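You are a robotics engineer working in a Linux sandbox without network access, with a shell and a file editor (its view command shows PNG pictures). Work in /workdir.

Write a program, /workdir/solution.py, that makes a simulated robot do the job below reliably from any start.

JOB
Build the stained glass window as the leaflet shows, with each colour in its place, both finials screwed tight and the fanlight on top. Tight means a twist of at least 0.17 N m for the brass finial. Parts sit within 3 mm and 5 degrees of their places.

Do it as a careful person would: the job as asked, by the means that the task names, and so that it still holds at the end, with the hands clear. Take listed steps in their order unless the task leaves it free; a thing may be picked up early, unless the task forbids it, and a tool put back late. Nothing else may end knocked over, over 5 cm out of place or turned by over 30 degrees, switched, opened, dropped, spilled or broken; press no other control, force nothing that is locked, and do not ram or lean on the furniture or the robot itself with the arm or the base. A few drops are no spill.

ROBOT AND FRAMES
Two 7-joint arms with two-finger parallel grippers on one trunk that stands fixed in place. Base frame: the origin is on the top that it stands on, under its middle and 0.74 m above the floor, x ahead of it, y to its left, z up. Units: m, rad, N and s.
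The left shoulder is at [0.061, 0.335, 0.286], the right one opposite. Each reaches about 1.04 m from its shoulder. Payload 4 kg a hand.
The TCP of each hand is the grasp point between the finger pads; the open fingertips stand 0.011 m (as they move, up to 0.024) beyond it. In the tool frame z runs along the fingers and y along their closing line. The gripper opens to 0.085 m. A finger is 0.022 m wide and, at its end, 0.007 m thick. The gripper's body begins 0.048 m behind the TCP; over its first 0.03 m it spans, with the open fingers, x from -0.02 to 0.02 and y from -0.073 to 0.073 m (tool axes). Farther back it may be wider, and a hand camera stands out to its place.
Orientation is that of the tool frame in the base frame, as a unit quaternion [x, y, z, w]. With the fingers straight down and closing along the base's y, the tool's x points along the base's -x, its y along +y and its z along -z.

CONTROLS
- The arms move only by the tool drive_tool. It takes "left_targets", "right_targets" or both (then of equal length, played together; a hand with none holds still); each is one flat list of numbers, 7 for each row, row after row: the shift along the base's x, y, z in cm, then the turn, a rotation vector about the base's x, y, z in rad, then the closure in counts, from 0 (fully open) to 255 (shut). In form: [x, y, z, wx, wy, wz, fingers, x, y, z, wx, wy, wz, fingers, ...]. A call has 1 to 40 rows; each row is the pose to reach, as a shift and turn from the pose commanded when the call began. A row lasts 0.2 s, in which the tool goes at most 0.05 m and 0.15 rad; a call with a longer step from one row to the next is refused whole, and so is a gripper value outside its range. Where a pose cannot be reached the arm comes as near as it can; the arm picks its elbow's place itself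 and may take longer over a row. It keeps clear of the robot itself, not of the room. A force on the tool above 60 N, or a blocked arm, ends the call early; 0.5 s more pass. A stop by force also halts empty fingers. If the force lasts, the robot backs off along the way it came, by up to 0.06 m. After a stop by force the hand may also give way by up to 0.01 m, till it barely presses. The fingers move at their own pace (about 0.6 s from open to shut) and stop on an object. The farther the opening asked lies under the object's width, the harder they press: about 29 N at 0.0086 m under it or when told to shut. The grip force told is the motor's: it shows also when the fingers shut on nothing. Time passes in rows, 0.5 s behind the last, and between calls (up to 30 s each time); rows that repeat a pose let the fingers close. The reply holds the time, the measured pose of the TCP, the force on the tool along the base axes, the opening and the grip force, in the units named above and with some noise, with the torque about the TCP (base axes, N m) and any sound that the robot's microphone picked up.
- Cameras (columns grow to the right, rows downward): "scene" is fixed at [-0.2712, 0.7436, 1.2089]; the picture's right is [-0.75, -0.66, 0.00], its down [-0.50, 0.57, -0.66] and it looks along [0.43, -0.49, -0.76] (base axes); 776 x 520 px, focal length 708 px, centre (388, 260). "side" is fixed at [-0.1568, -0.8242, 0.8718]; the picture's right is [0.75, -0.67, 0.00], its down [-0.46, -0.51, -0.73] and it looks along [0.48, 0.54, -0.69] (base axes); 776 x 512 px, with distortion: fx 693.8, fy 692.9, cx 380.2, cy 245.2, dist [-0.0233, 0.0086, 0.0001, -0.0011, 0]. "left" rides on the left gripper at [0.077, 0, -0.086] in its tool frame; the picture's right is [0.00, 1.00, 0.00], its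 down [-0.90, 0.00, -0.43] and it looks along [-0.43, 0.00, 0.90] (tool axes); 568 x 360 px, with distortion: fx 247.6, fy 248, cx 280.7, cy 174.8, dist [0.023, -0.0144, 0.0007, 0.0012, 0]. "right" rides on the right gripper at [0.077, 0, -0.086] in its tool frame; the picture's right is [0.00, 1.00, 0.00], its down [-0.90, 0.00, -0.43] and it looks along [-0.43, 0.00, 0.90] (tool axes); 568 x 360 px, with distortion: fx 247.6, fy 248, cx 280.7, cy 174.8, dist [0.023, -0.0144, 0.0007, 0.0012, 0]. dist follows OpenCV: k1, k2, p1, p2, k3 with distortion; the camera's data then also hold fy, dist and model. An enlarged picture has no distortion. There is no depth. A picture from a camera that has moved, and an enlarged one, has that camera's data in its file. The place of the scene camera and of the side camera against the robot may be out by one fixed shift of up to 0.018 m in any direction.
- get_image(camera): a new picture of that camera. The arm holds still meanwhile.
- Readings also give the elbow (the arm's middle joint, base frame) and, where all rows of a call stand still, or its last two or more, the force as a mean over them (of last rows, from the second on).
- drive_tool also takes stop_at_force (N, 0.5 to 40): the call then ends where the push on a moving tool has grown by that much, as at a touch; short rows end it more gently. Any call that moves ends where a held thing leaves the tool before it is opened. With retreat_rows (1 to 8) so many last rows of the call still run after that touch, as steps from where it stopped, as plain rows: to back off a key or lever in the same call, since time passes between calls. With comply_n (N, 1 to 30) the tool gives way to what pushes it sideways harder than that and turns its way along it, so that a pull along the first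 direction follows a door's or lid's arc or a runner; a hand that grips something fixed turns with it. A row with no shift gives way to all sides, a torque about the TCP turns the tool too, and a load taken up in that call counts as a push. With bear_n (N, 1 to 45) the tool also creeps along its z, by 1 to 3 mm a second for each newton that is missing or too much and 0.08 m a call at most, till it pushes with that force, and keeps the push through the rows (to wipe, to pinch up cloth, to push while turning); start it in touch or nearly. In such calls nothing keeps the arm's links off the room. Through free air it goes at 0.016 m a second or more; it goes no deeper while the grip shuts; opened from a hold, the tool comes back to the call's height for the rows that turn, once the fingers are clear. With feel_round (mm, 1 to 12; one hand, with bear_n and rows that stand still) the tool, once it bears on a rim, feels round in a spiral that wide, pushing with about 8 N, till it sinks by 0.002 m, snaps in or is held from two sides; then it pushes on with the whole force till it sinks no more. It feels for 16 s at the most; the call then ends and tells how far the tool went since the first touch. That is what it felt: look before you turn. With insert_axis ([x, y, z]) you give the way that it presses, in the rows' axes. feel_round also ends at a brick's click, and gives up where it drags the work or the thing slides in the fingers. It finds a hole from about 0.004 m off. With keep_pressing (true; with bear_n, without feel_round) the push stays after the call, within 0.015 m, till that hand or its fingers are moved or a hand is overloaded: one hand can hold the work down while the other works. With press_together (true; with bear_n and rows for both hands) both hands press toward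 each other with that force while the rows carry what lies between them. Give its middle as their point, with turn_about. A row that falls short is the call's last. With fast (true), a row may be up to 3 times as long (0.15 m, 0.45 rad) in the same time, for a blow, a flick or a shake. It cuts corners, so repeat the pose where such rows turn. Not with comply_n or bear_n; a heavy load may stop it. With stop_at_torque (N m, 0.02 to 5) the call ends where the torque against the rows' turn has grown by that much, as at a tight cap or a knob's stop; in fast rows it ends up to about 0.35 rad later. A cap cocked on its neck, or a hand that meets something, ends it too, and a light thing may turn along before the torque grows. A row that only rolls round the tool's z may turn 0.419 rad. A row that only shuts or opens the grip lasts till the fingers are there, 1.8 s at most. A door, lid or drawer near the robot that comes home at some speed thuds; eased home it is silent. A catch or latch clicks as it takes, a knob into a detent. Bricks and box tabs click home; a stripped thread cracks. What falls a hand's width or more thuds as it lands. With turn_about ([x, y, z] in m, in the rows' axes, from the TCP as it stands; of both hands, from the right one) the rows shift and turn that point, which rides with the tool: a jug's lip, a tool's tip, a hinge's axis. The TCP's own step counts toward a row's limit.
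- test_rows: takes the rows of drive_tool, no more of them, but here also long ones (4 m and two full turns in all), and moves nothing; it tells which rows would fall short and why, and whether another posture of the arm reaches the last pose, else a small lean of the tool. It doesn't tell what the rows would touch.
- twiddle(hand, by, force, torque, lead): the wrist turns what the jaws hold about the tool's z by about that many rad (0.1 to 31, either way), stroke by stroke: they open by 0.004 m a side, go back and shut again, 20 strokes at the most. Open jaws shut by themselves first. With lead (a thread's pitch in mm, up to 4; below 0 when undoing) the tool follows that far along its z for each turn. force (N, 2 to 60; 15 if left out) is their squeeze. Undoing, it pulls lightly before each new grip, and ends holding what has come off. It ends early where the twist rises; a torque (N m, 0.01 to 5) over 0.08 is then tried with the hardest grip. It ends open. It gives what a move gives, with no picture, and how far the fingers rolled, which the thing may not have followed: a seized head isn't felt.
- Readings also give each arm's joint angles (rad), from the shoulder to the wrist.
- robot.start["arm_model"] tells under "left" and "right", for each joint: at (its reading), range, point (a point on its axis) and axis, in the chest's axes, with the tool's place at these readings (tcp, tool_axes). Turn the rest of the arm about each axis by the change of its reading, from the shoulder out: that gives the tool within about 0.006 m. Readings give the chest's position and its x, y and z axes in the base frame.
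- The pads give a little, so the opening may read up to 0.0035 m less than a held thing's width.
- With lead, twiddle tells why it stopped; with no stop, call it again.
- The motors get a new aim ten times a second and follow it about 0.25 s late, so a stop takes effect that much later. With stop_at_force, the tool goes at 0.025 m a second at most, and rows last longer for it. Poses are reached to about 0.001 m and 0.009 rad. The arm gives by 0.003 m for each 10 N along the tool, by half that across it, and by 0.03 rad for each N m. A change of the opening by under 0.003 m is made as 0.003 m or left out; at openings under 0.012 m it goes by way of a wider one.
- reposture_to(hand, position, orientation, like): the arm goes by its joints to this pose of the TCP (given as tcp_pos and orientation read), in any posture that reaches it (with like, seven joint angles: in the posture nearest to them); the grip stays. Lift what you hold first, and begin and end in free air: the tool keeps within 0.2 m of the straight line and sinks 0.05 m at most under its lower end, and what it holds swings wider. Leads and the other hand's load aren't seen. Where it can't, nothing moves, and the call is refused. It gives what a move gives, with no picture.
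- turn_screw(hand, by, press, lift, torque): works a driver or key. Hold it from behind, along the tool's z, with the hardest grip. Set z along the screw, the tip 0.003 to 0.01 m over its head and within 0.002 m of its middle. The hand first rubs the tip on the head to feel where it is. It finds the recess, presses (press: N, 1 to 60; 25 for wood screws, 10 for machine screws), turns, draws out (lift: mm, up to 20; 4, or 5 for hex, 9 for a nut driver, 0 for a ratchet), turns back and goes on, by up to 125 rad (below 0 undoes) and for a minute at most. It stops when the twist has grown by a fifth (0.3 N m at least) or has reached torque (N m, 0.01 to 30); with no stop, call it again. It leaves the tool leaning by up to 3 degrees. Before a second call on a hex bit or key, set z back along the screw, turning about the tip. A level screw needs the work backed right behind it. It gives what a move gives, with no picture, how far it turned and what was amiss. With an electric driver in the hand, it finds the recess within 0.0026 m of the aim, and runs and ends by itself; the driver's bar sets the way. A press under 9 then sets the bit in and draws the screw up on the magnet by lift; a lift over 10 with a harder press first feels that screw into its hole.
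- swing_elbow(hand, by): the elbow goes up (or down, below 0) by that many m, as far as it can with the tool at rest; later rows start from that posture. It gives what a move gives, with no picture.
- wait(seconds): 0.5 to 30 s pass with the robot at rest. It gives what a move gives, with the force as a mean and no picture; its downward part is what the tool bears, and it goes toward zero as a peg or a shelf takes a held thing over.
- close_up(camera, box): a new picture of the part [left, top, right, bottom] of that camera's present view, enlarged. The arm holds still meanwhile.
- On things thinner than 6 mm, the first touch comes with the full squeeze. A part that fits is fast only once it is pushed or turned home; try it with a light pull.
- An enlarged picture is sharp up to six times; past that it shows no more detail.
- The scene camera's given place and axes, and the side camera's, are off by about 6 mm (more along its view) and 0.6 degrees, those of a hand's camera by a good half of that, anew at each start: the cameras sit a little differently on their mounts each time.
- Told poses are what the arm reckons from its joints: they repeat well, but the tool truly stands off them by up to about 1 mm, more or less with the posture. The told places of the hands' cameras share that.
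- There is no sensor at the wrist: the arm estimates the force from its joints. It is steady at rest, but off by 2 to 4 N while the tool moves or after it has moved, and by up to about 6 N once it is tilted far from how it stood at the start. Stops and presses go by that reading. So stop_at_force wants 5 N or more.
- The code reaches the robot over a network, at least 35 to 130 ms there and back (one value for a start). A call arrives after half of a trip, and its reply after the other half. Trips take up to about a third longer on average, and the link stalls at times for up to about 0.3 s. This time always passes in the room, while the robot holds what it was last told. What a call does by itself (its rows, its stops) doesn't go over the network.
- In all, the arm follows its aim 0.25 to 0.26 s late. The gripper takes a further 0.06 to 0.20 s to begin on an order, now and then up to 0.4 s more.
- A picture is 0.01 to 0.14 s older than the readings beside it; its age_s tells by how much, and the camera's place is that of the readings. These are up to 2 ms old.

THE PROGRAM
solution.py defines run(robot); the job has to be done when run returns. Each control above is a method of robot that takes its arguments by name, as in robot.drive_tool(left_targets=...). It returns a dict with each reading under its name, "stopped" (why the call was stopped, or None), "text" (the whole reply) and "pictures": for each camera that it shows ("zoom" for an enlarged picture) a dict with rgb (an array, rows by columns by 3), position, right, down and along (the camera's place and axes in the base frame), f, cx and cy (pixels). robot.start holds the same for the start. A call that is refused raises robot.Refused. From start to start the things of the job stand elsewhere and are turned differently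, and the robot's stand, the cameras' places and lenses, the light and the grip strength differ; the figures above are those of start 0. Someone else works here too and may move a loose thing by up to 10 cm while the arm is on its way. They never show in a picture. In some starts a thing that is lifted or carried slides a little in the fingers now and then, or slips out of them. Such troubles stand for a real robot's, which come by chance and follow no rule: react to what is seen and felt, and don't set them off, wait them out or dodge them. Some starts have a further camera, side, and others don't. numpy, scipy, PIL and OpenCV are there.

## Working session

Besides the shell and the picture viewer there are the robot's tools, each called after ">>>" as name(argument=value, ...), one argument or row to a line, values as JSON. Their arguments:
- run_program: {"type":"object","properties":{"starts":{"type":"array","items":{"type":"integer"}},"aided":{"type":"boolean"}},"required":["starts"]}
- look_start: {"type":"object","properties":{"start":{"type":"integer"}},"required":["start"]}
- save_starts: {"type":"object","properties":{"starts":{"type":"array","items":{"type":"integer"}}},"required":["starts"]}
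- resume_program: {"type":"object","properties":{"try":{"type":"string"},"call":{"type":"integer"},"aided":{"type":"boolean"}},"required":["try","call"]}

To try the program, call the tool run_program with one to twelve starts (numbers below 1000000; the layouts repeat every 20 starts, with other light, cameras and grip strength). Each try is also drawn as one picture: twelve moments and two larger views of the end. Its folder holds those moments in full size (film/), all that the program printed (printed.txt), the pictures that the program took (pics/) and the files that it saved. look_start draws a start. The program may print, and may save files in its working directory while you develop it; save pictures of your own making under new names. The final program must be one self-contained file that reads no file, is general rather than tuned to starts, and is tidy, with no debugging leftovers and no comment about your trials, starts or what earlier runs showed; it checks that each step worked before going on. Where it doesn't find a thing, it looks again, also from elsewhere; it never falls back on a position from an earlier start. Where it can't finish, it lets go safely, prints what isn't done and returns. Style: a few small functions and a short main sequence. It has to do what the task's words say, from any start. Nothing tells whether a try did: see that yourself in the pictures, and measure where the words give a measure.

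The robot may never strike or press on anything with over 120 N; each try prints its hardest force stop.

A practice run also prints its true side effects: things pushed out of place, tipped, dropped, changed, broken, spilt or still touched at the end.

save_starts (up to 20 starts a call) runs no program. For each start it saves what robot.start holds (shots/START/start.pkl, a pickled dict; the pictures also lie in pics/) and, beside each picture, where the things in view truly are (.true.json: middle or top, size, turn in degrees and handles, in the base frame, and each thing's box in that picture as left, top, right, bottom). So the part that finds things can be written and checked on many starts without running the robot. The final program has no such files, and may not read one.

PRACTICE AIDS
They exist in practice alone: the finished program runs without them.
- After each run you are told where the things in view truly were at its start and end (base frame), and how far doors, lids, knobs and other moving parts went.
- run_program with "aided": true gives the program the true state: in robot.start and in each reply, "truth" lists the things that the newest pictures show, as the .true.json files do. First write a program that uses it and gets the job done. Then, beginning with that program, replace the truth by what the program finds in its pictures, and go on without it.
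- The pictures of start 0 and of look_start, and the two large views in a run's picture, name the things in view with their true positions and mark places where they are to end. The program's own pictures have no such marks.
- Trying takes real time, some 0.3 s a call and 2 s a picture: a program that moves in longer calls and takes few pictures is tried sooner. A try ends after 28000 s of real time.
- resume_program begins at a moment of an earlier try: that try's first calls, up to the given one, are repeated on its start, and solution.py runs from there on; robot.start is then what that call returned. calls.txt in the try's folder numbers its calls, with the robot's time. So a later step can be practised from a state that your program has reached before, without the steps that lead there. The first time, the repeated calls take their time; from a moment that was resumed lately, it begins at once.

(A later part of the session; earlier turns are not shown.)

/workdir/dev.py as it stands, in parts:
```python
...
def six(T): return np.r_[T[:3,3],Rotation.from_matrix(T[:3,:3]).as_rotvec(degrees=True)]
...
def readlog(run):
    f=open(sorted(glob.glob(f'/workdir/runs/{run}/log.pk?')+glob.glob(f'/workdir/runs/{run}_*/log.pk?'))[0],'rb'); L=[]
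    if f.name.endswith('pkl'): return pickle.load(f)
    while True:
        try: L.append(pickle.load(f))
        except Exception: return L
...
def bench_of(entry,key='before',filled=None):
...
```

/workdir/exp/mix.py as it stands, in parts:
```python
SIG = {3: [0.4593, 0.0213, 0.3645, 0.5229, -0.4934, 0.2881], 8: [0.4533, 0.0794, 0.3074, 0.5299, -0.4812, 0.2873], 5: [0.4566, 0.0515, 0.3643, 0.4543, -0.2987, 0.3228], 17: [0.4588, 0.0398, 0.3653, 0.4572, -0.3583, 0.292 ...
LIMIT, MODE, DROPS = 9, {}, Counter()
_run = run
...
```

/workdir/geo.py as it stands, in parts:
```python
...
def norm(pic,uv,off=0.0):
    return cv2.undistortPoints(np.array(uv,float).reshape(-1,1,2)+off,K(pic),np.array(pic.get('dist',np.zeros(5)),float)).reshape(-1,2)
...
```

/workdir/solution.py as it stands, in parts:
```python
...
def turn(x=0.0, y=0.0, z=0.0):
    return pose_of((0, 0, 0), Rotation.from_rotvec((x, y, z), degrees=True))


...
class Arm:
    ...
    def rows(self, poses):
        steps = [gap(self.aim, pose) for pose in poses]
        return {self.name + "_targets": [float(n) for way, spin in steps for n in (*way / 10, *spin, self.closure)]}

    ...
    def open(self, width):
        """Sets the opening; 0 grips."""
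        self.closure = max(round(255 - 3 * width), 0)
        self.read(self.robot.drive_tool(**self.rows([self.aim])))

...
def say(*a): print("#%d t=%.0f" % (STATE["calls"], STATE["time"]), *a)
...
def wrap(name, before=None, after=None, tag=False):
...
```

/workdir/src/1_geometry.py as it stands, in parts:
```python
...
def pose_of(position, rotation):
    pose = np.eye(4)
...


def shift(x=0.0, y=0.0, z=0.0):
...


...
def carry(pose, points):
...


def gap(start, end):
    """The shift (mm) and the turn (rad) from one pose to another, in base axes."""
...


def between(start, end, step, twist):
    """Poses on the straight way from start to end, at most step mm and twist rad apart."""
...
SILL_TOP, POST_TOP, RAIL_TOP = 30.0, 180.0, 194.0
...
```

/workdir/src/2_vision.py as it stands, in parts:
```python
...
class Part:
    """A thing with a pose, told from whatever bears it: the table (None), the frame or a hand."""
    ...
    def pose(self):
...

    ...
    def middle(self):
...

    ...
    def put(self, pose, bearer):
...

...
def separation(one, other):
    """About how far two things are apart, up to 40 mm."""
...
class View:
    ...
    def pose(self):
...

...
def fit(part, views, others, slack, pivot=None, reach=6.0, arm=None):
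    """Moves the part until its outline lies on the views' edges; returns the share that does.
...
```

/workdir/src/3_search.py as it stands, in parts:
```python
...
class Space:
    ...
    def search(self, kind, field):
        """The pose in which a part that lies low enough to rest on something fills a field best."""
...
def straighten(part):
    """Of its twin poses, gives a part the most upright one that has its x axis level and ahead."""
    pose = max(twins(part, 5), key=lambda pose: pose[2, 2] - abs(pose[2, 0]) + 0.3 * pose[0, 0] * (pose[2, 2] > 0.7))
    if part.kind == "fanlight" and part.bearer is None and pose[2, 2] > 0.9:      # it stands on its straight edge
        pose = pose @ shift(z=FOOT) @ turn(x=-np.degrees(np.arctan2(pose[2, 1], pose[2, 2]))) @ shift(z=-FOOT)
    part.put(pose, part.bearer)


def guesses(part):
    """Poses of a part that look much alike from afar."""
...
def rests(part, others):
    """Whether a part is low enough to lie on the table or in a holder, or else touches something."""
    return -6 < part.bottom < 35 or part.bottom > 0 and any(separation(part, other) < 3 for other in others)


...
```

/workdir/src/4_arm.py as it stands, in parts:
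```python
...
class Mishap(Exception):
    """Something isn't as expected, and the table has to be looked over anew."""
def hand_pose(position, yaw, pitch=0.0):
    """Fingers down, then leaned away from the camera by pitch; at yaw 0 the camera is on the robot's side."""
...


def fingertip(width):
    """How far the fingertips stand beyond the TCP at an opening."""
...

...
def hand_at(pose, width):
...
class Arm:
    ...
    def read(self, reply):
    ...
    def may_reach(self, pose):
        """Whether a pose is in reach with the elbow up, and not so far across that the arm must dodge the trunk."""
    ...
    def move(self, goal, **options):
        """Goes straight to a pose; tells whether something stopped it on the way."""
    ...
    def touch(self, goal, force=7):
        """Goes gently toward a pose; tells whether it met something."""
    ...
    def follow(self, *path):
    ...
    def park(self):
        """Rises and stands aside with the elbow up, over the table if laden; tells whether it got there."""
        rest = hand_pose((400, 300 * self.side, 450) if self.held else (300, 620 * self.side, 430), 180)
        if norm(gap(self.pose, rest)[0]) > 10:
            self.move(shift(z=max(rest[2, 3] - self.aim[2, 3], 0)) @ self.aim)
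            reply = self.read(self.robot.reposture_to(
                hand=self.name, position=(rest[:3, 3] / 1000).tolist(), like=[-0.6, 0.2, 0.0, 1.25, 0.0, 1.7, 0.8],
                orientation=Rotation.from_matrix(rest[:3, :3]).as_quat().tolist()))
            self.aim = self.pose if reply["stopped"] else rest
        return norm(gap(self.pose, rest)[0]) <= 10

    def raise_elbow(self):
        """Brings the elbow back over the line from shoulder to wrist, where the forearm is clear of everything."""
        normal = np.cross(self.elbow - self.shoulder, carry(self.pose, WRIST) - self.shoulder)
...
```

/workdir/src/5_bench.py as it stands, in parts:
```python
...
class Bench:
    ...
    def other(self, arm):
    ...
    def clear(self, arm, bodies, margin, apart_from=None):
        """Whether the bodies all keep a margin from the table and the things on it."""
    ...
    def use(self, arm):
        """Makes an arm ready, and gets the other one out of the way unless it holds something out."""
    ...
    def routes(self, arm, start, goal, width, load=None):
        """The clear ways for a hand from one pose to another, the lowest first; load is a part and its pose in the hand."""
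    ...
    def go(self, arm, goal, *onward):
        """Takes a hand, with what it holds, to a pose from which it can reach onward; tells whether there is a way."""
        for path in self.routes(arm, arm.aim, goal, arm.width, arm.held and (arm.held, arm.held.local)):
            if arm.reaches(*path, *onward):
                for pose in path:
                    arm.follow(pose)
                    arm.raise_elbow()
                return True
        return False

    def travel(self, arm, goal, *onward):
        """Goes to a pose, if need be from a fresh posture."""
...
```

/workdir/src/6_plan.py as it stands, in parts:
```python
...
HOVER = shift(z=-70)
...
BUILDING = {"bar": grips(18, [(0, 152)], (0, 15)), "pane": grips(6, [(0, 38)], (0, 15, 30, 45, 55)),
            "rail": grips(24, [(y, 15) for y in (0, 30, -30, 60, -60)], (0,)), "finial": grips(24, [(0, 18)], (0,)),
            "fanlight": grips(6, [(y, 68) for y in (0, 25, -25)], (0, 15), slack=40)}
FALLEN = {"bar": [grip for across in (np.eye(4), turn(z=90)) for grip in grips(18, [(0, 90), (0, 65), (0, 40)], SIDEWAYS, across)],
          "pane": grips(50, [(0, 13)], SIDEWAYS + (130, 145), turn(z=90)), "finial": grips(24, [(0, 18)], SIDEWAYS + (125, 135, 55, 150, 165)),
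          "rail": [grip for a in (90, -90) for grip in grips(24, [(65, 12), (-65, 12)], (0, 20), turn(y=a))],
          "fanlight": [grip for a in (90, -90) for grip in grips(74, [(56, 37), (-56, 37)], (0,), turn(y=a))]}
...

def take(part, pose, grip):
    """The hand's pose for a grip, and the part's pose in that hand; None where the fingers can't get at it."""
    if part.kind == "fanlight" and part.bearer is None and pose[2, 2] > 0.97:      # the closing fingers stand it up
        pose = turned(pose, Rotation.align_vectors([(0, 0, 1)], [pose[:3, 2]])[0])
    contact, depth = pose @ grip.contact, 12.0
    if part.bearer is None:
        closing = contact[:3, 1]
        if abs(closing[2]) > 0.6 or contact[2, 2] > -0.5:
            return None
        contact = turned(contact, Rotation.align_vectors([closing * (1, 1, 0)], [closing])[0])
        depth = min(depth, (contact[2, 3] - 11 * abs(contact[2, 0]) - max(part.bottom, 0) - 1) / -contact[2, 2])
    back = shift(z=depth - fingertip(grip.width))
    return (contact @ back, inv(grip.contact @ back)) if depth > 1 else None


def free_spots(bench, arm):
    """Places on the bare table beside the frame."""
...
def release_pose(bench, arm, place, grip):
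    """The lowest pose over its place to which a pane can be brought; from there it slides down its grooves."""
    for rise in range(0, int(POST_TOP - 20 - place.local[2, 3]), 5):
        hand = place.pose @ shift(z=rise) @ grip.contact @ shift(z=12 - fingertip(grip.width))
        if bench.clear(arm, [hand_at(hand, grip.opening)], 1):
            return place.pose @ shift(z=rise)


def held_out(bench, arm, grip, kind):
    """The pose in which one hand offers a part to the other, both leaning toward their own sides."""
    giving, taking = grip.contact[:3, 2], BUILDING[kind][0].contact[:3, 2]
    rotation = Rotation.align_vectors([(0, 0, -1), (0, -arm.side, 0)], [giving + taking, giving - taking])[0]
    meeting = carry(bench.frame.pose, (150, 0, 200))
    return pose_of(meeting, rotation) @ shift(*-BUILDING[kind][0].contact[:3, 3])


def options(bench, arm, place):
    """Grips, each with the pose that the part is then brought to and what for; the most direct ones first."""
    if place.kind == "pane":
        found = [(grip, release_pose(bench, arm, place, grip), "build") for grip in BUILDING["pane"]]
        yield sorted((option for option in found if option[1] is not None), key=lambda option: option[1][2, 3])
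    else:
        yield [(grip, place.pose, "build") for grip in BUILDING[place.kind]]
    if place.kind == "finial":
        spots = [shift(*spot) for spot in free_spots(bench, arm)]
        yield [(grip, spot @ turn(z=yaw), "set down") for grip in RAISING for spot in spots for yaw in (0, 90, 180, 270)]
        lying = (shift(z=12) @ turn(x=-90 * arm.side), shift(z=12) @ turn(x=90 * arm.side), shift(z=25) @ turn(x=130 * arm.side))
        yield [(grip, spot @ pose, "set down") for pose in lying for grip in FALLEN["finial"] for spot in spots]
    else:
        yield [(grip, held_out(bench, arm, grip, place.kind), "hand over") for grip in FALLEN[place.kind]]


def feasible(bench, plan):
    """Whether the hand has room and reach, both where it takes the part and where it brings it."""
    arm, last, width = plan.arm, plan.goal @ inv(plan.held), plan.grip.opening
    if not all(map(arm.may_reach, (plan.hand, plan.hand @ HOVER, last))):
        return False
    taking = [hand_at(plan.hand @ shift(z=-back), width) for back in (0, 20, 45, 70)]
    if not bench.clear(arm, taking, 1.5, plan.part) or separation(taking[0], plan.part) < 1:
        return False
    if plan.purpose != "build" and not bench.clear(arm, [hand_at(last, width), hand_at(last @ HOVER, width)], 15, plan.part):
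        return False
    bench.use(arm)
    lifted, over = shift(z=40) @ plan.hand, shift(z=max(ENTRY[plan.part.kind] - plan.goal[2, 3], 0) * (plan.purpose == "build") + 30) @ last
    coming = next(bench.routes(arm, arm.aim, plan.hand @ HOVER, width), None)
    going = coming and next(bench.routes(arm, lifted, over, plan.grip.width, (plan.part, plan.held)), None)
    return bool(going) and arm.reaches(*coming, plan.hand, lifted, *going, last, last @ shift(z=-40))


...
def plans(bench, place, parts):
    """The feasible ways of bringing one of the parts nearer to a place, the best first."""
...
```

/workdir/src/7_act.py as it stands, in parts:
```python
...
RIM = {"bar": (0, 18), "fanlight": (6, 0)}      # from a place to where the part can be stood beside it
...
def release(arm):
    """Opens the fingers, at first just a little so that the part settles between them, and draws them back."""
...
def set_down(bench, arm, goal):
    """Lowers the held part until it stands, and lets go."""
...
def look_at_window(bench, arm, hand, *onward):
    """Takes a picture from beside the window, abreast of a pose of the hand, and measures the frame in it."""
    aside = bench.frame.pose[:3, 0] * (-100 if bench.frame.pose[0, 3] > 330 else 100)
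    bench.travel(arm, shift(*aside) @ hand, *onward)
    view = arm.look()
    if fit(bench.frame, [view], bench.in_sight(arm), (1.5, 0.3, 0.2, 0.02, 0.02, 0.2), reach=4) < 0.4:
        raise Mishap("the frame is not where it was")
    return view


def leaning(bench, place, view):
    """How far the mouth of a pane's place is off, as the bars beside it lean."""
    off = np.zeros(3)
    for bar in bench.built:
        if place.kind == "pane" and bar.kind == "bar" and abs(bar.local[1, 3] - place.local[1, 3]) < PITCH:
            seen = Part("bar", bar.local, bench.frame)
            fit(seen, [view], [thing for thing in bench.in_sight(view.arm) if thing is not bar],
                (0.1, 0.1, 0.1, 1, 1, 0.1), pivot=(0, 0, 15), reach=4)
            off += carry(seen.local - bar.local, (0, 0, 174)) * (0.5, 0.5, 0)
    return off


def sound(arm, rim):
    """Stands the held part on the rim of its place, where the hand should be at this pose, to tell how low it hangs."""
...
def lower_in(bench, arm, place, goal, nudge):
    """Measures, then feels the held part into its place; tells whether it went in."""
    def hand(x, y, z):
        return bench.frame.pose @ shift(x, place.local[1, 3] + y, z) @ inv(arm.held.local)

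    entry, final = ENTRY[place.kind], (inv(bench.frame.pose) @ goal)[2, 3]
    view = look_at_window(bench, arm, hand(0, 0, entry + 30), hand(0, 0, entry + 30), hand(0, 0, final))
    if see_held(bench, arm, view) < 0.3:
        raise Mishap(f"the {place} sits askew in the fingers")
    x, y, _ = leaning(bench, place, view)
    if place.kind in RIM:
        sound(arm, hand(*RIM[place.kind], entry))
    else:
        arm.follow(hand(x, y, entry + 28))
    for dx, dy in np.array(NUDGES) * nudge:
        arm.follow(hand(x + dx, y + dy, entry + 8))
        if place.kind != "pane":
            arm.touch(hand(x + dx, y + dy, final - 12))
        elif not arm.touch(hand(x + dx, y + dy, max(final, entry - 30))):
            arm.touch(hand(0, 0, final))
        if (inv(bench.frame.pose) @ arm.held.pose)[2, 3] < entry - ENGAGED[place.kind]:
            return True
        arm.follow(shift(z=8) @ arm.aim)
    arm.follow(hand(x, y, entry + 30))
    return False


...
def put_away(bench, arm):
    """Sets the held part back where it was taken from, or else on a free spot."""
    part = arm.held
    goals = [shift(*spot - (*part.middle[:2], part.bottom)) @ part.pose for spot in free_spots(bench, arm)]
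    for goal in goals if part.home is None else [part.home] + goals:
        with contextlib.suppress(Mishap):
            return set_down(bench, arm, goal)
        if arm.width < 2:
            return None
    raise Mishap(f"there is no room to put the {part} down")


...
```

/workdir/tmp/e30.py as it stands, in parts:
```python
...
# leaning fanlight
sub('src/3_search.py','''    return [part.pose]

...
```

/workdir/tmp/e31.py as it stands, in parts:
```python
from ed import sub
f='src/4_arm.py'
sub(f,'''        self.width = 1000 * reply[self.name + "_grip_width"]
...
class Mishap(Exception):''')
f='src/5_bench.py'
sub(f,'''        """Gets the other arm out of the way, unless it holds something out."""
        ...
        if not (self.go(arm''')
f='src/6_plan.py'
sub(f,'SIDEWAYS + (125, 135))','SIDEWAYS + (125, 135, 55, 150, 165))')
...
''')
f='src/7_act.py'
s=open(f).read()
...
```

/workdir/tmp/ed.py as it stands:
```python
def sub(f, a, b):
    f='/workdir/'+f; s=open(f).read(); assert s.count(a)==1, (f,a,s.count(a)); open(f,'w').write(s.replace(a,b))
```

```bash
cd /workdir && mkdir -p old/src_v4 && cp src/*.py old/src_v4/ && PYTHONPATH=tmp python3 - <<'EOF'
from ed import sub
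# 1 slot
sub('src/7_act.py','''    """How far the mouth of a pane's place is off, as the bars beside it lean."""
    off = np.zeros(3)
''','''    """How far the mouth of a place is off, as the bars beside a pane lean or the rail sits with its play."""
    off, slot = np.zeros(3), Part("slot", shift(z=POST_TOP), bench.frame)
    if place.kind == "fanlight" and fit(slot, [view], [view.arm.held], (1, 1.5, 0.02, 0.02, 0.02, 0.3), reach=3) > 0.6:
        off = slot.local[:3, 3] * (1, 1, 0)
''')
sub('src/7_act.py','sound(arm, hand(*RIM[place.kind], entry))','sound(arm, hand(*np.add(RIM[place.kind], (x, y)), entry))')
# 5 other side
sub('src/7_act.py','''    aside = bench.frame.pose[:3, 0] * (-100 if bench.frame.pose[0, 3] > 330 else 100)
    bench.travel(arm, shift(*aside) @ hand, *onward)
''','''    aside = bench.frame.pose[:3, 0] * (-100 if bench.frame.pose[0, 3] > 330 else 100)
    try:
        bench.travel(arm, shift(*aside) @ hand, *onward)
    except Mishap:
        bench.travel(arm, shift(*-aside) @ hand, *onward)
''')
# 4 clamp
sub('src/3_search.py','''    part.put(pose, part.bearer)


def guesses''','''    part.put(shift(z=max(-Part(part.kind, pose).bottom, 0)) @ pose, part.bearer)


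def guesses''')
sub('src/3_search.py','''"""Of its twin poses, gives a part the most upright one that has its x axis level and ahead."""''','''"""Of its twin poses, gives a part the most upright one that has its x axis level and ahead, above the table."""''')
sub('src/3_search.py','''    return -6 < part.bottom < 35 or part.bottom > 0 and any(separation(part, other) < 3 for other in others)''','''    return part.bottom < 35 or any(separation(part, other) < 3 for other in others)''')
EOF
grep -n "rests\|bottom" src/3_search.py; cat tmp/t31.py; grep -h "inspected" runs/02[0-3]*/printed.txt | awk '{print}' | python3 -c "
import sys,re
for l in sys.stdin:
    v=[float(x) for x in re.search(r'moved \[(.*?)\]',l)[1].split()]
    if (v[0]**2+v[1]**2)**.5>8: print(l[:150].rstrip())
" | head -30; grep -c "not where it was" runs/0[12]*/printed.txt | grep -v ":0"
```

```text
83:        rests = Rotation.from_matrix([pose[:3, :3] for pose in [np.eye(4)] + LYING.get(kind, [])])
85:            * Rotation.from_euler("z", random.uniform(0, 2 * np.pi, count)) * rests[random.integers(len(rests), size=count)]
119:    part.put(shift(z=max(-Part(part.kind, pose).bottom, 0)) @ pose, part.bearer)
142:            results.append((fit(part, views, others, slack, **options) + min(part.bottom + 2, 0) / 30, part.pose))
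174:        poses = [shift(z=max(-Part(part.kind, pose).bottom, 0)) @ pose for pose in guesses(part)]
189:def rests(part, others):
191:    return part.bottom < 35 or any(separation(part, other) < 3 for other in others)
208:                if missing and quality > needed and rests(part, known) and not any(overlap(part, other) for other in known + found):
import sys,re
from dev import *
import dev
ims=[]
for run in sys.argv[1:]:
  L=readlog(run); txt=open(f'/workdir/runs/{run}/printed.txt').read()
  for i,e in enumerate(L):
    if e['tag']!='lower_in': continue
    ks=[n for n,s in enumerate(e['before']) if s[3]==e['hand']]
    if not ks or e['before'][ks[0]][0]!='fanlight': continue
    a=FakeArm(e['hand']); a.pose=e['pose']; a.width=e['width']; a.camera_error=e['error']; v=View(e['pic'],a); v.entry=e
    P=scene_of(v,'before'); fr=P[0]; B=[]
    for p,s in zip(P,e['before']):
        if s[3]=='frame': p.put(p.pose,fr)
    fit(fr,[v],P,(1.5,.3,.2,.02,.02,.2),reach=4)
    rail=Part('slot',shift(z=180),fr); m=rail.local
    q=fit(rail,[v],[P[ks[0]]],(1.5,2,.02,.02,.02,.5),reach=3)
    out=re.search(r'(in|NOT IN) \[.*?\]',txt[txt.index(f'pic {i}\n'):])[0]
    print(run,i,round(q,2),six(inv(m)@rail.local)[[0,1,5]],out)
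    ims.append(overlay(v,[rail],[],k=3.2,crop=rail))
sheet(ims[:4],4,size=(480,700))
runs/017_start7/printed.txt:1
runs/018_start1/printed.txt:1
runs/018_start11/printed.txt:1
runs/021_start9/printed.txt:2
runs/023_start7/printed.txt:1
```

```bash
cd /workdir && for r in 017_start7 018_start1 018_start11 021_start9 023_start7; do echo == $r; grep -B3 "not where it was" runs/$r/printed.txt | cut -c1-200; done; ls runs/023_start7; cat runs/023_start7/*.txt | grep -v '^$' | grep -i "someone\|moved by\|slip" | head
```

```text
== 017_start7
#814 t=986      rail [656. 324.  15.] up [ 0.98 -0.    0.22] 0.51 
#814 t=986 ==== place rail [  0. 180.]
#825 t=1022 inspected rail q 0.29 moved [-1.  -2.1  0.9] turned 114 114 up [-0.59 -0.04  0.8 ]  pics 198 200
the rail is not where it was
== 018_start1
#219 t=294 picked w=23.9
#223 t=302 ==== place rail [  0. 182.]
#234 t=312 inspected rail q 0.28 moved [-1.8 -2.2 -1.5] turned 80 80 up [0.03 0.57 0.82]  pics 49 51
the rail is not where it was
== 018_start11
#508 t=825     unreachable: right hand would fall short: row 9, 10 (row 9: joint 3, 5 at its end (1 is at the shoulder); short by 0.004 m 
#509 t=825     unreachable: right hand would fall short: row 5, 6, 7, 8, 9, 10, 11 (row 5: joint 6, 7 at its end (1 is at the shoulder); s
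#523 t=842 inspected finial q 0.35 moved [3.2 3.5 0.7] turned 132 132 up [ 0.74  0.67 -0.04]  pics 110 112
the finial is not where it was
== 021_start9
#960 t=1429     unreachable: right hand would fall short: row 9, 10, 11, 12, 13 (row 9: joint 6 at its end (1 is at the shoulder); short by
#961 t=1429     unreachable: right hand would fall short: row 9, 10, 11, 12, 13 (row 9: joint 6 at its end (1 is at the shoulder); short by
#966 t=1447 inspected finial q 0.15 moved [0. 0. 0.] turned 0 0 up [-0.31  0.95  0.  ]  pics 155 155
the finial is not where it was
--
#1070 t=1557     unreachable: right hand would fall short: row 17, 18, 19, 20, 21, 22, 23, 24, 25, 26, 27, 28 (row 17: joint 6 at its end (1
#1071 t=1557     unreachable: right hand would fall short: row 16, 17, 18, 19, 20, 21, 22, 23, 24, 25, 26, 27, 28, 29 (row 16: joint 6 at it
#1074 t=1563 inspected finial q 0.15 moved [0. 0. 0.] turned 0 0 up [-0.28  0.96 -0.01]  pics 174 174
the finial is not where it was
== 023_start7
#611 t=729 inspected blue pane q 0.52 moved [-4.2 -1.1 -6.7] turned 5 4 up [ 0.02 -0.11  0.99]  pics 101 103
#622 t=736 inspected blue pane q 0.53 moved [ 0.6  0.1 -1.1] turned 3 1 up [ 0.01 -0.05  1.  ]  pics 101 106
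#633 t=743 inspected blue pane q 0.54 moved [-0.6  0.1  1. ] turned 2 1 up [ 0.01 -0.09  1.  ]  pics 101 109
the blue pane is not where it was
calls.txt
film
film.png
log.pks
pics
printed.txt
solution.py
```

```bash
cd /workdir && PYTHONPATH=tmp python3 - <<'EOF'
from ed import sub
# hand-over
sub('src/6_plan.py','''def held_out(bench, arm, grip, kind):
    """The pose in which one hand offers a part to the other, both leaning toward their own sides."""
    giving, taking = grip.contact[:3, 2], BUILDING[kind][0].contact[:3, 2]
    rotation = Rotation.align_vectors([(0, 0, -1), (0, -arm.side, 0)], [giving + taking, giving - taking])[0]
    meeting = carry(bench.frame.pose, (150, 0, 200))
    return pose_of(meeting, rotation) @ shift(*-BUILDING[kind][0].contact[:3, 3])
''','''def held_out(arm, grip, kind, meeting):
    """The pose in which one hand offers a part to the other, both leaning toward their own sides."""
    giving, taking = grip.contact[:3, 2], BUILDING[kind][0].contact[:3, 2]
    rotation = Rotation.align_vectors([(0, 0, -1), (0, -arm.side, 0)], [giving + taking, giving - taking])[0]
    return pose_of(meeting, rotation) @ shift(*-BUILDING[kind][0].contact[:3, 3])


def can_be_taken_over(bench, plan):
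    """Whether a part has room where it is held out, and the other hand can get at it there."""
    taker, giving = bench.other(plan.arm), hand_at(plan.goal @ inv(plan.held), plan.grip.width)
    hands = ((plan.goal @ inv(grasp(grip)), grip.opening) for grip in BUILDING[plan.part.kind])
    return bench.clear(plan.arm, [Part(plan.part.kind, plan.goal)], 25, plan.part) and any(
        taker.may_reach(hand) and taker.may_reach(hand @ HOVER) and separation(hand_at(hand, width), giving) > 6 for hand, width in hands)
''')
sub('src/6_plan.py','''        yield [(grip, held_out(bench, arm, grip, place.kind), "hand over") for grip in FALLEN[place.kind]]
''','''        meetings = carry(bench.frame.pose, [(150, 0, 200), (150, 0, 300), (60, 0, 360)])
        yield [(grip, held_out(arm, grip, place.kind, meeting), "hand over") for meeting in meetings for grip in FALLEN[place.kind]]
''')
sub('src/6_plan.py','''def take(part, pose, grip):''','''def grasp(grip, depth=12.0):
    """A part's pose in a hand whose fingertips reach so far past the contact."""
    return inv(grip.contact @ shift(z=depth - fingertip(grip.width)))


def take(part, pose, grip):''')
sub('src/6_plan.py','''    back = shift(z=depth - fingertip(grip.width))
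    return (contact @ back, inv(grip.contact @ back)) if depth > 1 else None
''','''    return (contact @ shift(z=depth - fingertip(grip.width)), grasp(grip, depth)) if depth > 1 else None
''')
sub('src/6_plan.py','''        hand = place.pose @ shift(z=rise) @ grip.contact @ shift(z=12 - fingertip(grip.width))
        if bench.clear(arm, [hand_at(hand, grip.opening)], 1):
''','''        if bench.clear(arm, [hand_at(place.pose @ shift(z=rise) @ inv(grasp(grip)), grip.opening)], 1):
''')
sub('src/6_plan.py','''        return False
    bench.use(arm)
''','''        return False
    if plan.purpose == "hand over" and not can_be_taken_over(bench, plan):
        return False
    bench.use(arm)
''')
sub('src/6_plan.py','''    going = coming and next(bench.routes(arm, lifted, over, plan.grip.width, (plan.part, plan.held)), None)
''','''    load = None if plan.part.bearer else (plan.part, plan.held)
    going = coming and next(bench.routes(arm, lifted, over, plan.grip.width, load), None)
''')
EOF
sed -n 75,110p src/6_plan.py; ./sm 023 3 | cut -c1-220
```

```text
def options(bench, arm, place):
    """Grips, each with the pose that the part is then brought to and what for; the most direct ones first."""
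    if place.kind == "pane":
        found = [(grip, release_pose(bench, arm, place, grip), "build") for grip in BUILDING["pane"]]
        yield sorted((option for option in found if option[1] is not None), key=lambda option: option[1][2, 3])
    else:
        yield [(grip, place.pose, "build") for grip in BUILDING[place.kind]]
    if place.kind == "finial":
        spots = [shift(*spot) for spot in free_spots(bench, arm)]
        yield [(grip, spot @ turn(z=yaw), "set down") for grip in RAISING for spot in spots for yaw in (0, 90, 180, 270)]
        lying = (shift(z=12) @ turn(x=-90 * arm.side), shift(z=12) @ turn(x=90 * arm.side), shift(z=25) @ turn(x=130 * arm.side))
        yield [(grip, spot @ pose, "set down") for pose in lying for grip in FALLEN["finial"] for spot in spots]
    else:
        meetings = carry(bench.frame.pose, [(150, 0, 200), (150, 0, 300), (60, 0, 360)])
        yield [(grip, held_out(arm, grip, place.kind, meeting), "hand over") for meeting in meetings for grip in FALLEN[place.kind]]


def feasible(bench, plan):
    """Whether the hand has room and reach, both where it takes the part and where it brings it."""
    arm, last, width = plan.arm, plan.goal @ inv(plan.held), plan.grip.opening
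    if not all(map(arm.may_reach, (plan.hand, plan.hand @ HOVER, last))):
        return False
    taking = [hand_at(plan.hand @ shift(z=-back), width) for back in (0, 20, 45, 70)]
    if not bench.clear(arm, taking, 1.5, plan.part) or separation(taking[0], plan.part) < 1:
        return False
    if plan.purpose != "build" and not bench.clear(arm, [hand_at(last, width), hand_at(last @ HOVER, width)], 15, plan.part):
        return False
    if plan.purpose == "hand over" and not can_be_taken_over(bench, plan):
        return False
    bench.use(arm)
    lifted, over = shift(z=40) @ plan.hand, shift(z=max(ENTRY[plan.part.kind] - plan.goal[2, 3], 0) * (plan.purpose == "build") + 30) @ last
    coming = next(bench.routes(arm, arm.aim, plan.hand @ HOVER, width), None)
    load = None if plan.part.bearer else (plan.part, plan.held)
    going = coming and next(bench.routes(arm, lifted, over, plan.grip.width, load), None)
    return bool(going) and arm.reaches(*coming, plan.hand, lifted, *going, last, last @ shift(z=-40))
023_start2 t=1806 s11 snd10.16 ba ! ! snd-0.09 ba ba:hand over snd-0.12 ba ! ! pa pa pa pa pa pa pa pa pa pa ! pa:hand over pa ! ! ra ! ! ! ! fa:hand over ! fa:hand over ! ! real 2155 MB 289 cpu 317
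      #138 t=213 pick left bar [390. 251. 102.] build approach [ 0. 0. -1.] cam [-0.03 -1. -0. ] goal [393. 29. 6.]
      #144 t=221 picked w=18.1 off plan [ 0. 0.18 -0.02]
      #149 t=227 DROPPING bar
   !! dropped on purpose
   !! the bar slipped out of the fingers
      #396 t=527 pick right red pane [ 404. -420. 32.] build approach [-0. 0.01 -1. ] cam [ 0.01 -1. -0.01] goal [388. -61. 80.]
      #402 t=536 picked w=6.1 off plan [-0. -0.19 0.39]
      #406 t=541 DROPPING pane
   !! dropped on purpose
      #407 t=543 drive_tool ['heard: thud']
   !! the red pane slipped out of the fingers
      #813 t=1061 in [-0.43 -0.17 -0.68]
      #819 t=1066 filled q 0.75
      #819 t=1066 ==== place red pane [ 30.25 130. ]
   !! no red pane is found within reach
      #970 t=1258 drive_tool ['heard: thud']
      #971 t=1259 drive_tool ['heard: thud, thud']
   !! the rail slipped out of the fingers
      #1090 t=1400 drive_tool ['heard: thud']
   !! the fanlight slipped out of the fingers
      #1156 t=1472 finial [250. 364. 20.] up [-0.87 0.47 -0.11] 0.78
      #1156 t=1472 fanlight [244. 36. 2.] up [-1. 0.04 0.01] 0.79
      #1156 t=1472 ==== place fanlight [ 0. 194.]
   !! no fanlight is found within reach
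      #1218 t=1548 finial [250. 364. 20.] up [-0.88 0.46 -0.13] 0.79
      #1218 t=1548 fanlight [244. 36. 2.] up [-1. 0.04 0.02] 0.79
      #1218 t=1548 ==== place fanlight [ 0. 194.]
   !! no fanlight is found within reach
   !! ENOUGH
023_start4 t=592 snd-0.18 ba ! ! snd0.24 ba ba:hand over ! ba:hand over ! ! ! ! ! ! ! ! real 937 MB 257 cpu 203
      #138 t=212 pick left bar [392. 370. 102.] build approach [-0. 0. -1.] cam [ 0.02 -1. -0. ] goal [391. 24. 6.]
      #144 t=220 picked w=18.0 off plan [-0. -0.05 -0.23]
      #149 t=227 DROPPING bar
   !! dropped on purpose
   !! the bar slipped out of the fingers
      #265 t=368 pick left bar [234. 150. 16.] hand over approach [ 0.02 0.04 -1. ] cam [0.38 0.92 0.04] goal [541. 135. 93.]
      #273 t=378 picked w=18.0 off plan [ 3.31 -0. -0.11]
      #278 t=388 ==== place bar [60.5 6. ]
   !! no bar is found within reach
      #407 t=573 swing_elbow ['left hand out of reach, approached as far as the arm can: row 1']
      #409 t=576 swing_elbow ['left hand out of reach, approached as far as the arm can: row 1']
      #409 t=576 ==== place bar [60.5 6. ]
   !! no bar is found within reach
      #411 t=578 set down bar [199.99 63.35 9.62 -83.25 -55.81 -86.73]
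      #413 t=580 REFUSED reposture_to it found no way there; nothing moved
   !! it found no way there; nothing moved
      #415 t=582 set down bar [199.99 63.35 9.62 -83.25 -55.81 -86.73]
      #417 t=583 REFUSED reposture_to it found no way there; nothing moved
   !! it found no way there; nothing moved
   !! ENOUGH
023_start5 t=860 s8 snd6.86 ba s4 snd2.94 ba1 s11 snd10.41 ba4 ra1 fi fi:set down fi:set down fi snd-0.91 fa5 BUILT real 1261 MB 250 cpu 139
023_start6 t=1462 s11 snd8.66 ba ! ! ! ! snd0.35 ba snd-0.02 ba ! ! pa pa pa pa pa pa pa pa pa pa ! ! ! ! ! ! real 1803 MB 264 cpu 330
      #138 t=215 pick left bar [390. 370. 103.] build approach [-0. 0. -1.] cam [ 0.02 -1. -0. ] goal [380. 20. 6.]
      #144 t=223 picked w=18.0 off plan [0. 0.04 0.67]
      #149 t=231 DROPPING bar
   !! dropped on purpose
   !! the bar slipped out of the fingers
      #227 t=340 inspected bar q 0.94 moved [ 0.3 0. -0. ] turned 0 2 up [0. 0. 1.] pics 55 57
      #228 t=340 pick left bar [390. 310. 103.] build approach [-0. 0. -1.] cam [ 0.02 -1. -0. ] goal [380. 20. 7.]
      #234 t=348 picked w=18.0 off plan [ 0. 0.44 -0.08]
   !! the left arm has no clear way
      #317 t=463 inspected bar q 0.94 moved [ 0.3 -0.2 0.6] turned 0 0 up [0. 0. 1.] pics 76 78
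      #318 t=463 pick left bar [390. 310. 103.] build approach [ 0. -0. -1.] cam [ 0.02 -1. 0. ] goal [380. 20. 7.]
      #324 t=472 picked w=18.0 off plan [-0. -0.08 -0.3 ]
   !! the left arm has no clear way
      #477 t=669 pick right red pane [ 406. -421. 32.] build approach [-0. -0.01 -1. ] cam [-0. -1. 0.01] goal [380. -71. 81.]
      #483 t=677 picked w=6.1 off plan [ 0. 0.09 -0.76]
      #487 t=681 DROPPING pane
   !! dropped on purpose
      #488 t=682 drive_tool ['heard: thud']
   !! the red pane slipped out of the fingers
      #900 t=1174 in [ 0.42 -0.02 -0.19]
      #906 t=1179 filled q 0.75
      #906 t=1179 ==== place red pane [ 30.25 130. ]
   !! no red pane is found within reach
      #970 t=1250 finial [237. 121. 11.] up [0.73 0.68 0.02] 0.78
      #970 t=1250 red pane [303. 12. 1.] up [1. 0.06 0.02] 0.77
      #970 t=1250 ==== place red pane [ 30.25 130. ]
   !! no red pane is found within reach
   !! ENOUGH
023_start7 t=1457 snd-0.03 ba snd0.35 ba s12 snd10.92 ba pa pa pa pa pa pa pa pa1 pa pa pa:hand over pa ! pa s6 ra1 fi:set down fi3 fi:set down fi:set down fi snd-1.23 fa3 BUILT real 2041 MB 268 cpu 172
      #611 t=729 inspected blue pane q 0.52 moved [-4.2 -1.1 -6.7] turned 5 4 up [ 0.02 -0.11 0.99] pics 101 103
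      #622 t=736 inspected blue pane q 0.53 moved [ 0.6 0.1 -1.1] turned 3 1 up [ 0.01 -0.05 1. ] pics 101 106
      #633 t=743 inspected blue pane q 0.54 moved [-0.6 0.1 1. ] turned 2 1 up [ 0.01 -0.09 1. ] pics 101 109
   !! the blue pane is not where it was
023_start8 t=1335 snd-0.81 ba ! ! ! ! snd0.13 ba snd-0.11 ba ! ! pa pa ! ! ra:hand over ! ra:hand over ! ra:hand over ! ra:hand over ! ! real 1688 MB 263 cpu 304
      #138 t=215 pick left bar [390. 310. 103.] build approach [-0. -0. -1.] cam [-0.07 -1. 0. ] goal [391. 27. 6.]
      #144 t=224 picked w=18.1 off plan [-0. -0.21 -0.04]
      #148 t=228 DROPPING bar
   !! dropped on purpose
   !! the bar slipped out of the fingers
      #226 t=332 inspected bar q 0.89 moved [ 0.1 -0.1 0.4] turned 0 3 up [-0. 0. 1.] pics 55 57
      #227 t=332 pick left bar [390. 370. 103.] build approach [-0. -0. -1.] cam [-0.03 -1. 0. ] goal [391. 27. 6.]
      #233 t=340 picked w=18.1 off plan [ 0. 0.82 -0.2 ]
   !! the left arm has no clear way
      #316 t=451 inspected bar q 0.9 moved [-0.1 0.3 1.3] turned 1 2 up [ 0. -0. 1.] pics 76 78
      #317 t=451 pick left bar [390. 371. 103.] build approach [ 0. 0. -1.] cam [-0.04 -1. -0. ] goal [391. 27. 6.]
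      #323 t=459 picked w=18.1 off plan [ 0. 0.2 -0.29]
   !! the left arm has no clear way
      #476 t=637 pick right red pane [ 480. -340. 32.] build approach [ 0. 0.01 -1. ] cam [-0. -1. -0.01] goal [390. -64. 80.]
      #482 t=645 picked w=6.1 off plan [ 0. 0.66 -0.32]
      #485 t=648 DROPPING pane
   !! dropped on purpose
      #486 t=649 drive_tool ['heard: thud']
   !! the red pane slipped out of the fingers
      #643 t=846 drive_tool ['heard: thud']
   !! the rail slipped out of the fingers
      #722 t=949 pick left rail [269. 38. 13.] hand over approach [-0. -0. -1.] cam [-0.13 -0.99 0. ] goal [541. 35. 189.]
      #730 t=960 picked w=23.9 off plan [-0.76 -0. -0. ]
      #733 t=965 ==== place rail [ 0. 180.]
   !! no rail is found within reach
      #817 t=1072 pick left rail [268. 38. 13.] hand over approach [-0. -0. -1.] cam [-0.13 -0.99 0. ] goal [548. 43. 189.]
      #825 t=1082 picked w=23.9 off plan [-0.85 -0.1 -0. ]
      #828 t=1088 ==== place rail [ 0. 180.]
   !! no rail is found within reach
   !! ENOUGH
```

```bash
cd /workdir && PYTHONPATH=tmp python3 - <<'EOF'
from ed import sub
sub('src/4_arm.py','''        rest = hand_pose((400, 300 * self.side, 450) if self.held else (300, 620 * self.side, 430), 180)
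        if norm(gap(self.pose, rest)[0]) > 10:
            self.move(shift(z=max(rest[2, 3] - self.aim[2, 3], 0)) @ self.aim)
            reply = self.read(self.robot.reposture_to(
                hand=self.name, position=(rest[:3, 3] / 1000).tolist(), like=[-0.6, 0.2, 0.0, 1.25, 0.0, 1.7, 0.8],
                orientation=Rotation.from_matrix(rest[:3, :3]).as_quat().tolist()))
            self.aim = self.pose if reply["stopped"] else rest
        return norm(gap(self.pose, rest)[0]) <= 10
''','''        rest = hand_pose((400, 300 * self.side, 450) if self.held else (300, 620 * self.side, 430), 180)
        for via in (self.aim[:2, 3], (480, 200 * self.side), (480, 420 * self.side)):
            if norm(gap(self.pose, rest)[0]) > 10:
                self.move(shift(*via - self.aim[:2, 3], max(rest[2, 3] - self.aim[2, 3], 0)) @ self.aim)
                with contextlib.suppress(self.robot.Refused):
                    reply = self.read(self.robot.reposture_to(
                        hand=self.name, position=(rest[:3, 3] / 1000).tolist(), like=[-0.6, 0.2, 0.0, 1.25, 0.0, 1.7, 0.8],
                        orientation=Rotation.from_matrix(rest[:3, :3]).as_quat().tolist()))
                    self.aim = self.pose if reply["stopped"] else rest
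        return norm(gap(self.pose, rest)[0]) <= 10
''')
sub('src/7_act.py','''    """Sets the held part back where it was taken from, or else on a free spot."""
    part = arm.held
    goals = [shift(*spot - (*part.middle[:2], part.bottom)) @ part.pose for spot in free_spots(bench, arm)]
    for goal in goals if part.home is None else [part.home] + goals:
        with contextlib.suppress(Mishap):
            return set_down(bench, arm, goal)
        if arm.width < 2:
            return None
    raise Mishap(f"there is no room to put the {part} down")
''','''    """Sets the held part back where it was taken from, else on a free spot, else straight down."""
    part = arm.held
    goals = [shift(*spot - (*part.middle[:2], part.bottom)) @ part.pose for spot in free_spots(bench, arm)]
    for goal in goals if part.home is None else [part.home] + goals:
        with contextlib.suppress(Mishap):
            return set_down(bench, arm, goal)
        if arm.width < 2:
            return None
    arm.touch(shift(z=-part.bottom - 4) @ arm.aim)
    return release(arm)
''')
EOF
grep -n "swing_elbow\|REFUSED" runs/023_start4/printed.txt | head -20 | cut -c1-300; sed -n '/#401 /,/#418 /p' runs/023_start4/printed.txt | cut -c1-260
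```

```text
71:#383 t=536     posture swing_elbow left [-0.13  0.59 -1.28  2.    0.68  1.1   0.49] [285.1 369.1 640.1] -> [ 0.7   0.25 -0.06  2.03  0.08  0.88  1.14] [143.  266.1 693. ] tcp moved [ 0.2  0.  -0.1]
72:#383 t=536     swing_elbow  ['left hand out of reach, approached as far as the arm can: row 1']
78:#407 t=573     posture swing_elbow left [ 2.54 -1.3   1.17  1.52  0.91  1.28  0.5 ] [398.9 549.  405.9] -> [ 2.78 -0.53  2.55  1.52 -0.55  1.1   1.66] [262.9 388.  649.9] tcp moved [ 0.1  0.2 -0.4]
79:#407 t=573     swing_elbow  ['left hand out of reach, approached as far as the arm can: row 1']
80:#409 t=576     posture swing_elbow left [ 2.73 -0.79  2.45  1.72 -0.47  0.73  1.83] [339.  434.  584.3] -> [ 2.99 -0.7   2.89  1.71 -0.83  0.91  2.1 ] [328.8 351.9 609. ] tcp moved [ 0.5 -0.6  0.1]
81:#409 t=576     swing_elbow  ['left hand out of reach, approached as far as the arm can: row 1']
85:#413 t=580    REFUSED reposture_to it found no way there; nothing moved
88:#417 t=583    REFUSED reposture_to it found no way there; nothing moved
91:#421 t=585    REFUSED reposture_to it found no way there; nothing moved
94:#425 t=587    REFUSED reposture_to it found no way there; nothing moved
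97:#429 t=590    REFUSED reposture_to it found no way there; nothing moved
100:#433 t=592    REFUSED reposture_to it found no way there; nothing moved
```

```bash
cd /workdir && PYTHONPATH=tmp python3 - <<'EOF'
from ed import sub
sub('src/5_bench.py','''                for pose in path:
                    arm.follow(pose)
                    arm.raise_elbow()
''','''                for pose in (pose for a, b in zip([arm.aim] + path, path) for pose in between(a, b, 200, 0.9)):
                    arm.follow(pose)
                    arm.raise_elbow()
''')
EOF
cat > tmp/t32.py <<'EOF'
from dev import *
import time
for run,kind in (('023_start4','bar'),('023_start8','rail'),('023_start2','fanlight'),('023_start2','pane'),('023_start6','pane')):
    L=readlog(run)
    idx=[i for i,e in enumerate(L) if e['tag']=='sweep' and 'after' in e and any(s[0]==kind and s[3] is None and abs(s[1][2,2])<.5 for s in e['after'])]
    seen=[]
    for i in idx:
        b=bench_of(L[i],'after')
        for a in b.arms: a.pose=a.aim=a.rest
        parts=[p for p in b.loose if p.kind==kind and p.pose[2,2]<.5]
        if not parts or any(norm(parts[0].middle-m)<20 for m in seen): continue
        seen.append(parts[0].middle)
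        for p in parts: straighten(p)
        place=[p for p in b.open_places if p.kind==kind][-1]; t=time.time()
        print(run,i,kind,parts[0].middle,parts[0].pose[:3,2],parts[0].pose[:3,1])
        for plan in itertools.islice(plans(b,place,parts),1):
            print('   ',plan.arm.name,plan.purpose,plan.hand[:3,3],plan.hand[:3,2],plan.hand[:3,0],six(plan.goal),round(time.time()-t,1))
            if plan.purpose=='hand over':
                a=plan.arm; a.pose=a.aim=plan.goal@inv(plan.held); a.width=plan.grip.width; a.held=plan.part; plan.part.bearer=a; plan.part.local=plan.held
                for p2 in itertools.islice(plans(b,place,[plan.part]),1):
                    print('      taker',p2.arm.name,p2.purpose,p2.hand[:3,3],p2.hand[:3,2],p2.hand[:3,0],round(time.time()-t,1))
EOF
./py tmp/t32.py
```

```text
023_start4 71 bar [234.17 150.07  16.41] [0.38 0.92 0.04] [ 0.92 -0.38  0.  ]
    left hand over [232.71 146.57  28.59] [ 0.02  0.04 -1.  ] [-0.38 -0.92 -0.04] [541.22 135.4   92.75  35.18 -35.18  84.92] 0.2
      taker right build [541.22  19.84 208.3 ] [-0.    0.71 -0.71] [ 1. -0. -0.] 0.2
023_start8 172 rail [268.56  38.68  12.78] [-0.99  0.13 -0.  ] [ 0.13  0.99 -0.  ]
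    left hand over [277.58 108.28  26.54] [-0.04 -0.34 -0.94] [-0.12 -0.93  0.35] [540.7   34.86 189.36  39.15 -27.41  66.18] 0.2
      taker right build [540.7   16.5  207.72] [-0.    0.71 -0.71] [ 0.94 -0.24 -0.24] 0.3
023_start2 232 fanlight [243.98  35.98   3.99] [-1.    0.04  0.01] [-0.04 -1.   -0.  ]
    left hand over [253.98  91.54  15.19] [ 0.  0. -1.] [-0.04 -1.   -0.  ] [542.73  70.09 152.46  35.18 -35.18  84.92] 0.3
      taker right build [542.73  13.57 208.98] [ 0.    0.71 -0.71] [ 1. -0.  0.] 0.4
023_start2 157 pane [258.54 -56.79   4.32] [-0.05 -1.    0.03] [ 1.   -0.05  0.02]
    right hand over [270.27 -57.38  20.68] [ 0.02 -0.   -1.  ] [ 1.   -0.05  0.02] [543.07  -5.67 173.4  -35.18 -35.18 -84.92] 0.3
      taker left build [543.07  29.64 208.71] [-0.   -0.71 -0.71] [ 1. -0.  0.] 0.5
023_start6 190 pane [302.58  11.6    3.23] [1.   0.06 0.  ] [-0.06  1.    0.  ]
    left hand over [290.54  10.92  20.54] [ 0.  0. -1.] [-1.   -0.06 -0.  ] [532.27  47.33 173.74  35.18 -35.18  84.92] 0.4
      taker right build [532.27  12.02 209.05] [-0.    0.71 -0.71] [ 1. -0. -0.] 0.6
```

```bash
cd /workdir && cat >> exp/mix.py <<'EOF'
def _torque(r, m, arm):
    if not (r and MODE.get("torque")): return
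    arm.open(0)
    base = arm.pose
    for a in (0, .01, .02, .03, .045, .06, .09, .12, 0.1):
        goal = base @ turn(z=np.degrees(a))
        rep = arm.read(arm.robot.drive_tool(**arm.rows([goal] * 4))); arm.aim = goal
        say("    torque test", a, "turned %.3f" % np.radians(six(inv(base) @ arm.pose)[5]), rep[arm.name + "_ft_torque"])
wrap("screw_on", after=_torque)
EOF
./mk '{**{k: dict(drop=dict(bar=[2], pane=[1], rail=[1], fanlight=[1]), skip=["pane","finial"], panes=2) for k in (2,4,6,8)}, 11: dict(torque=1), 9: dict(torque=1)}'; sed -i 's/^LIMIT, MODE, DROPS = 9/LIMIT, MODE, DROPS = 12/' exp/mix.py solution.py
```

```text
(no output)
```

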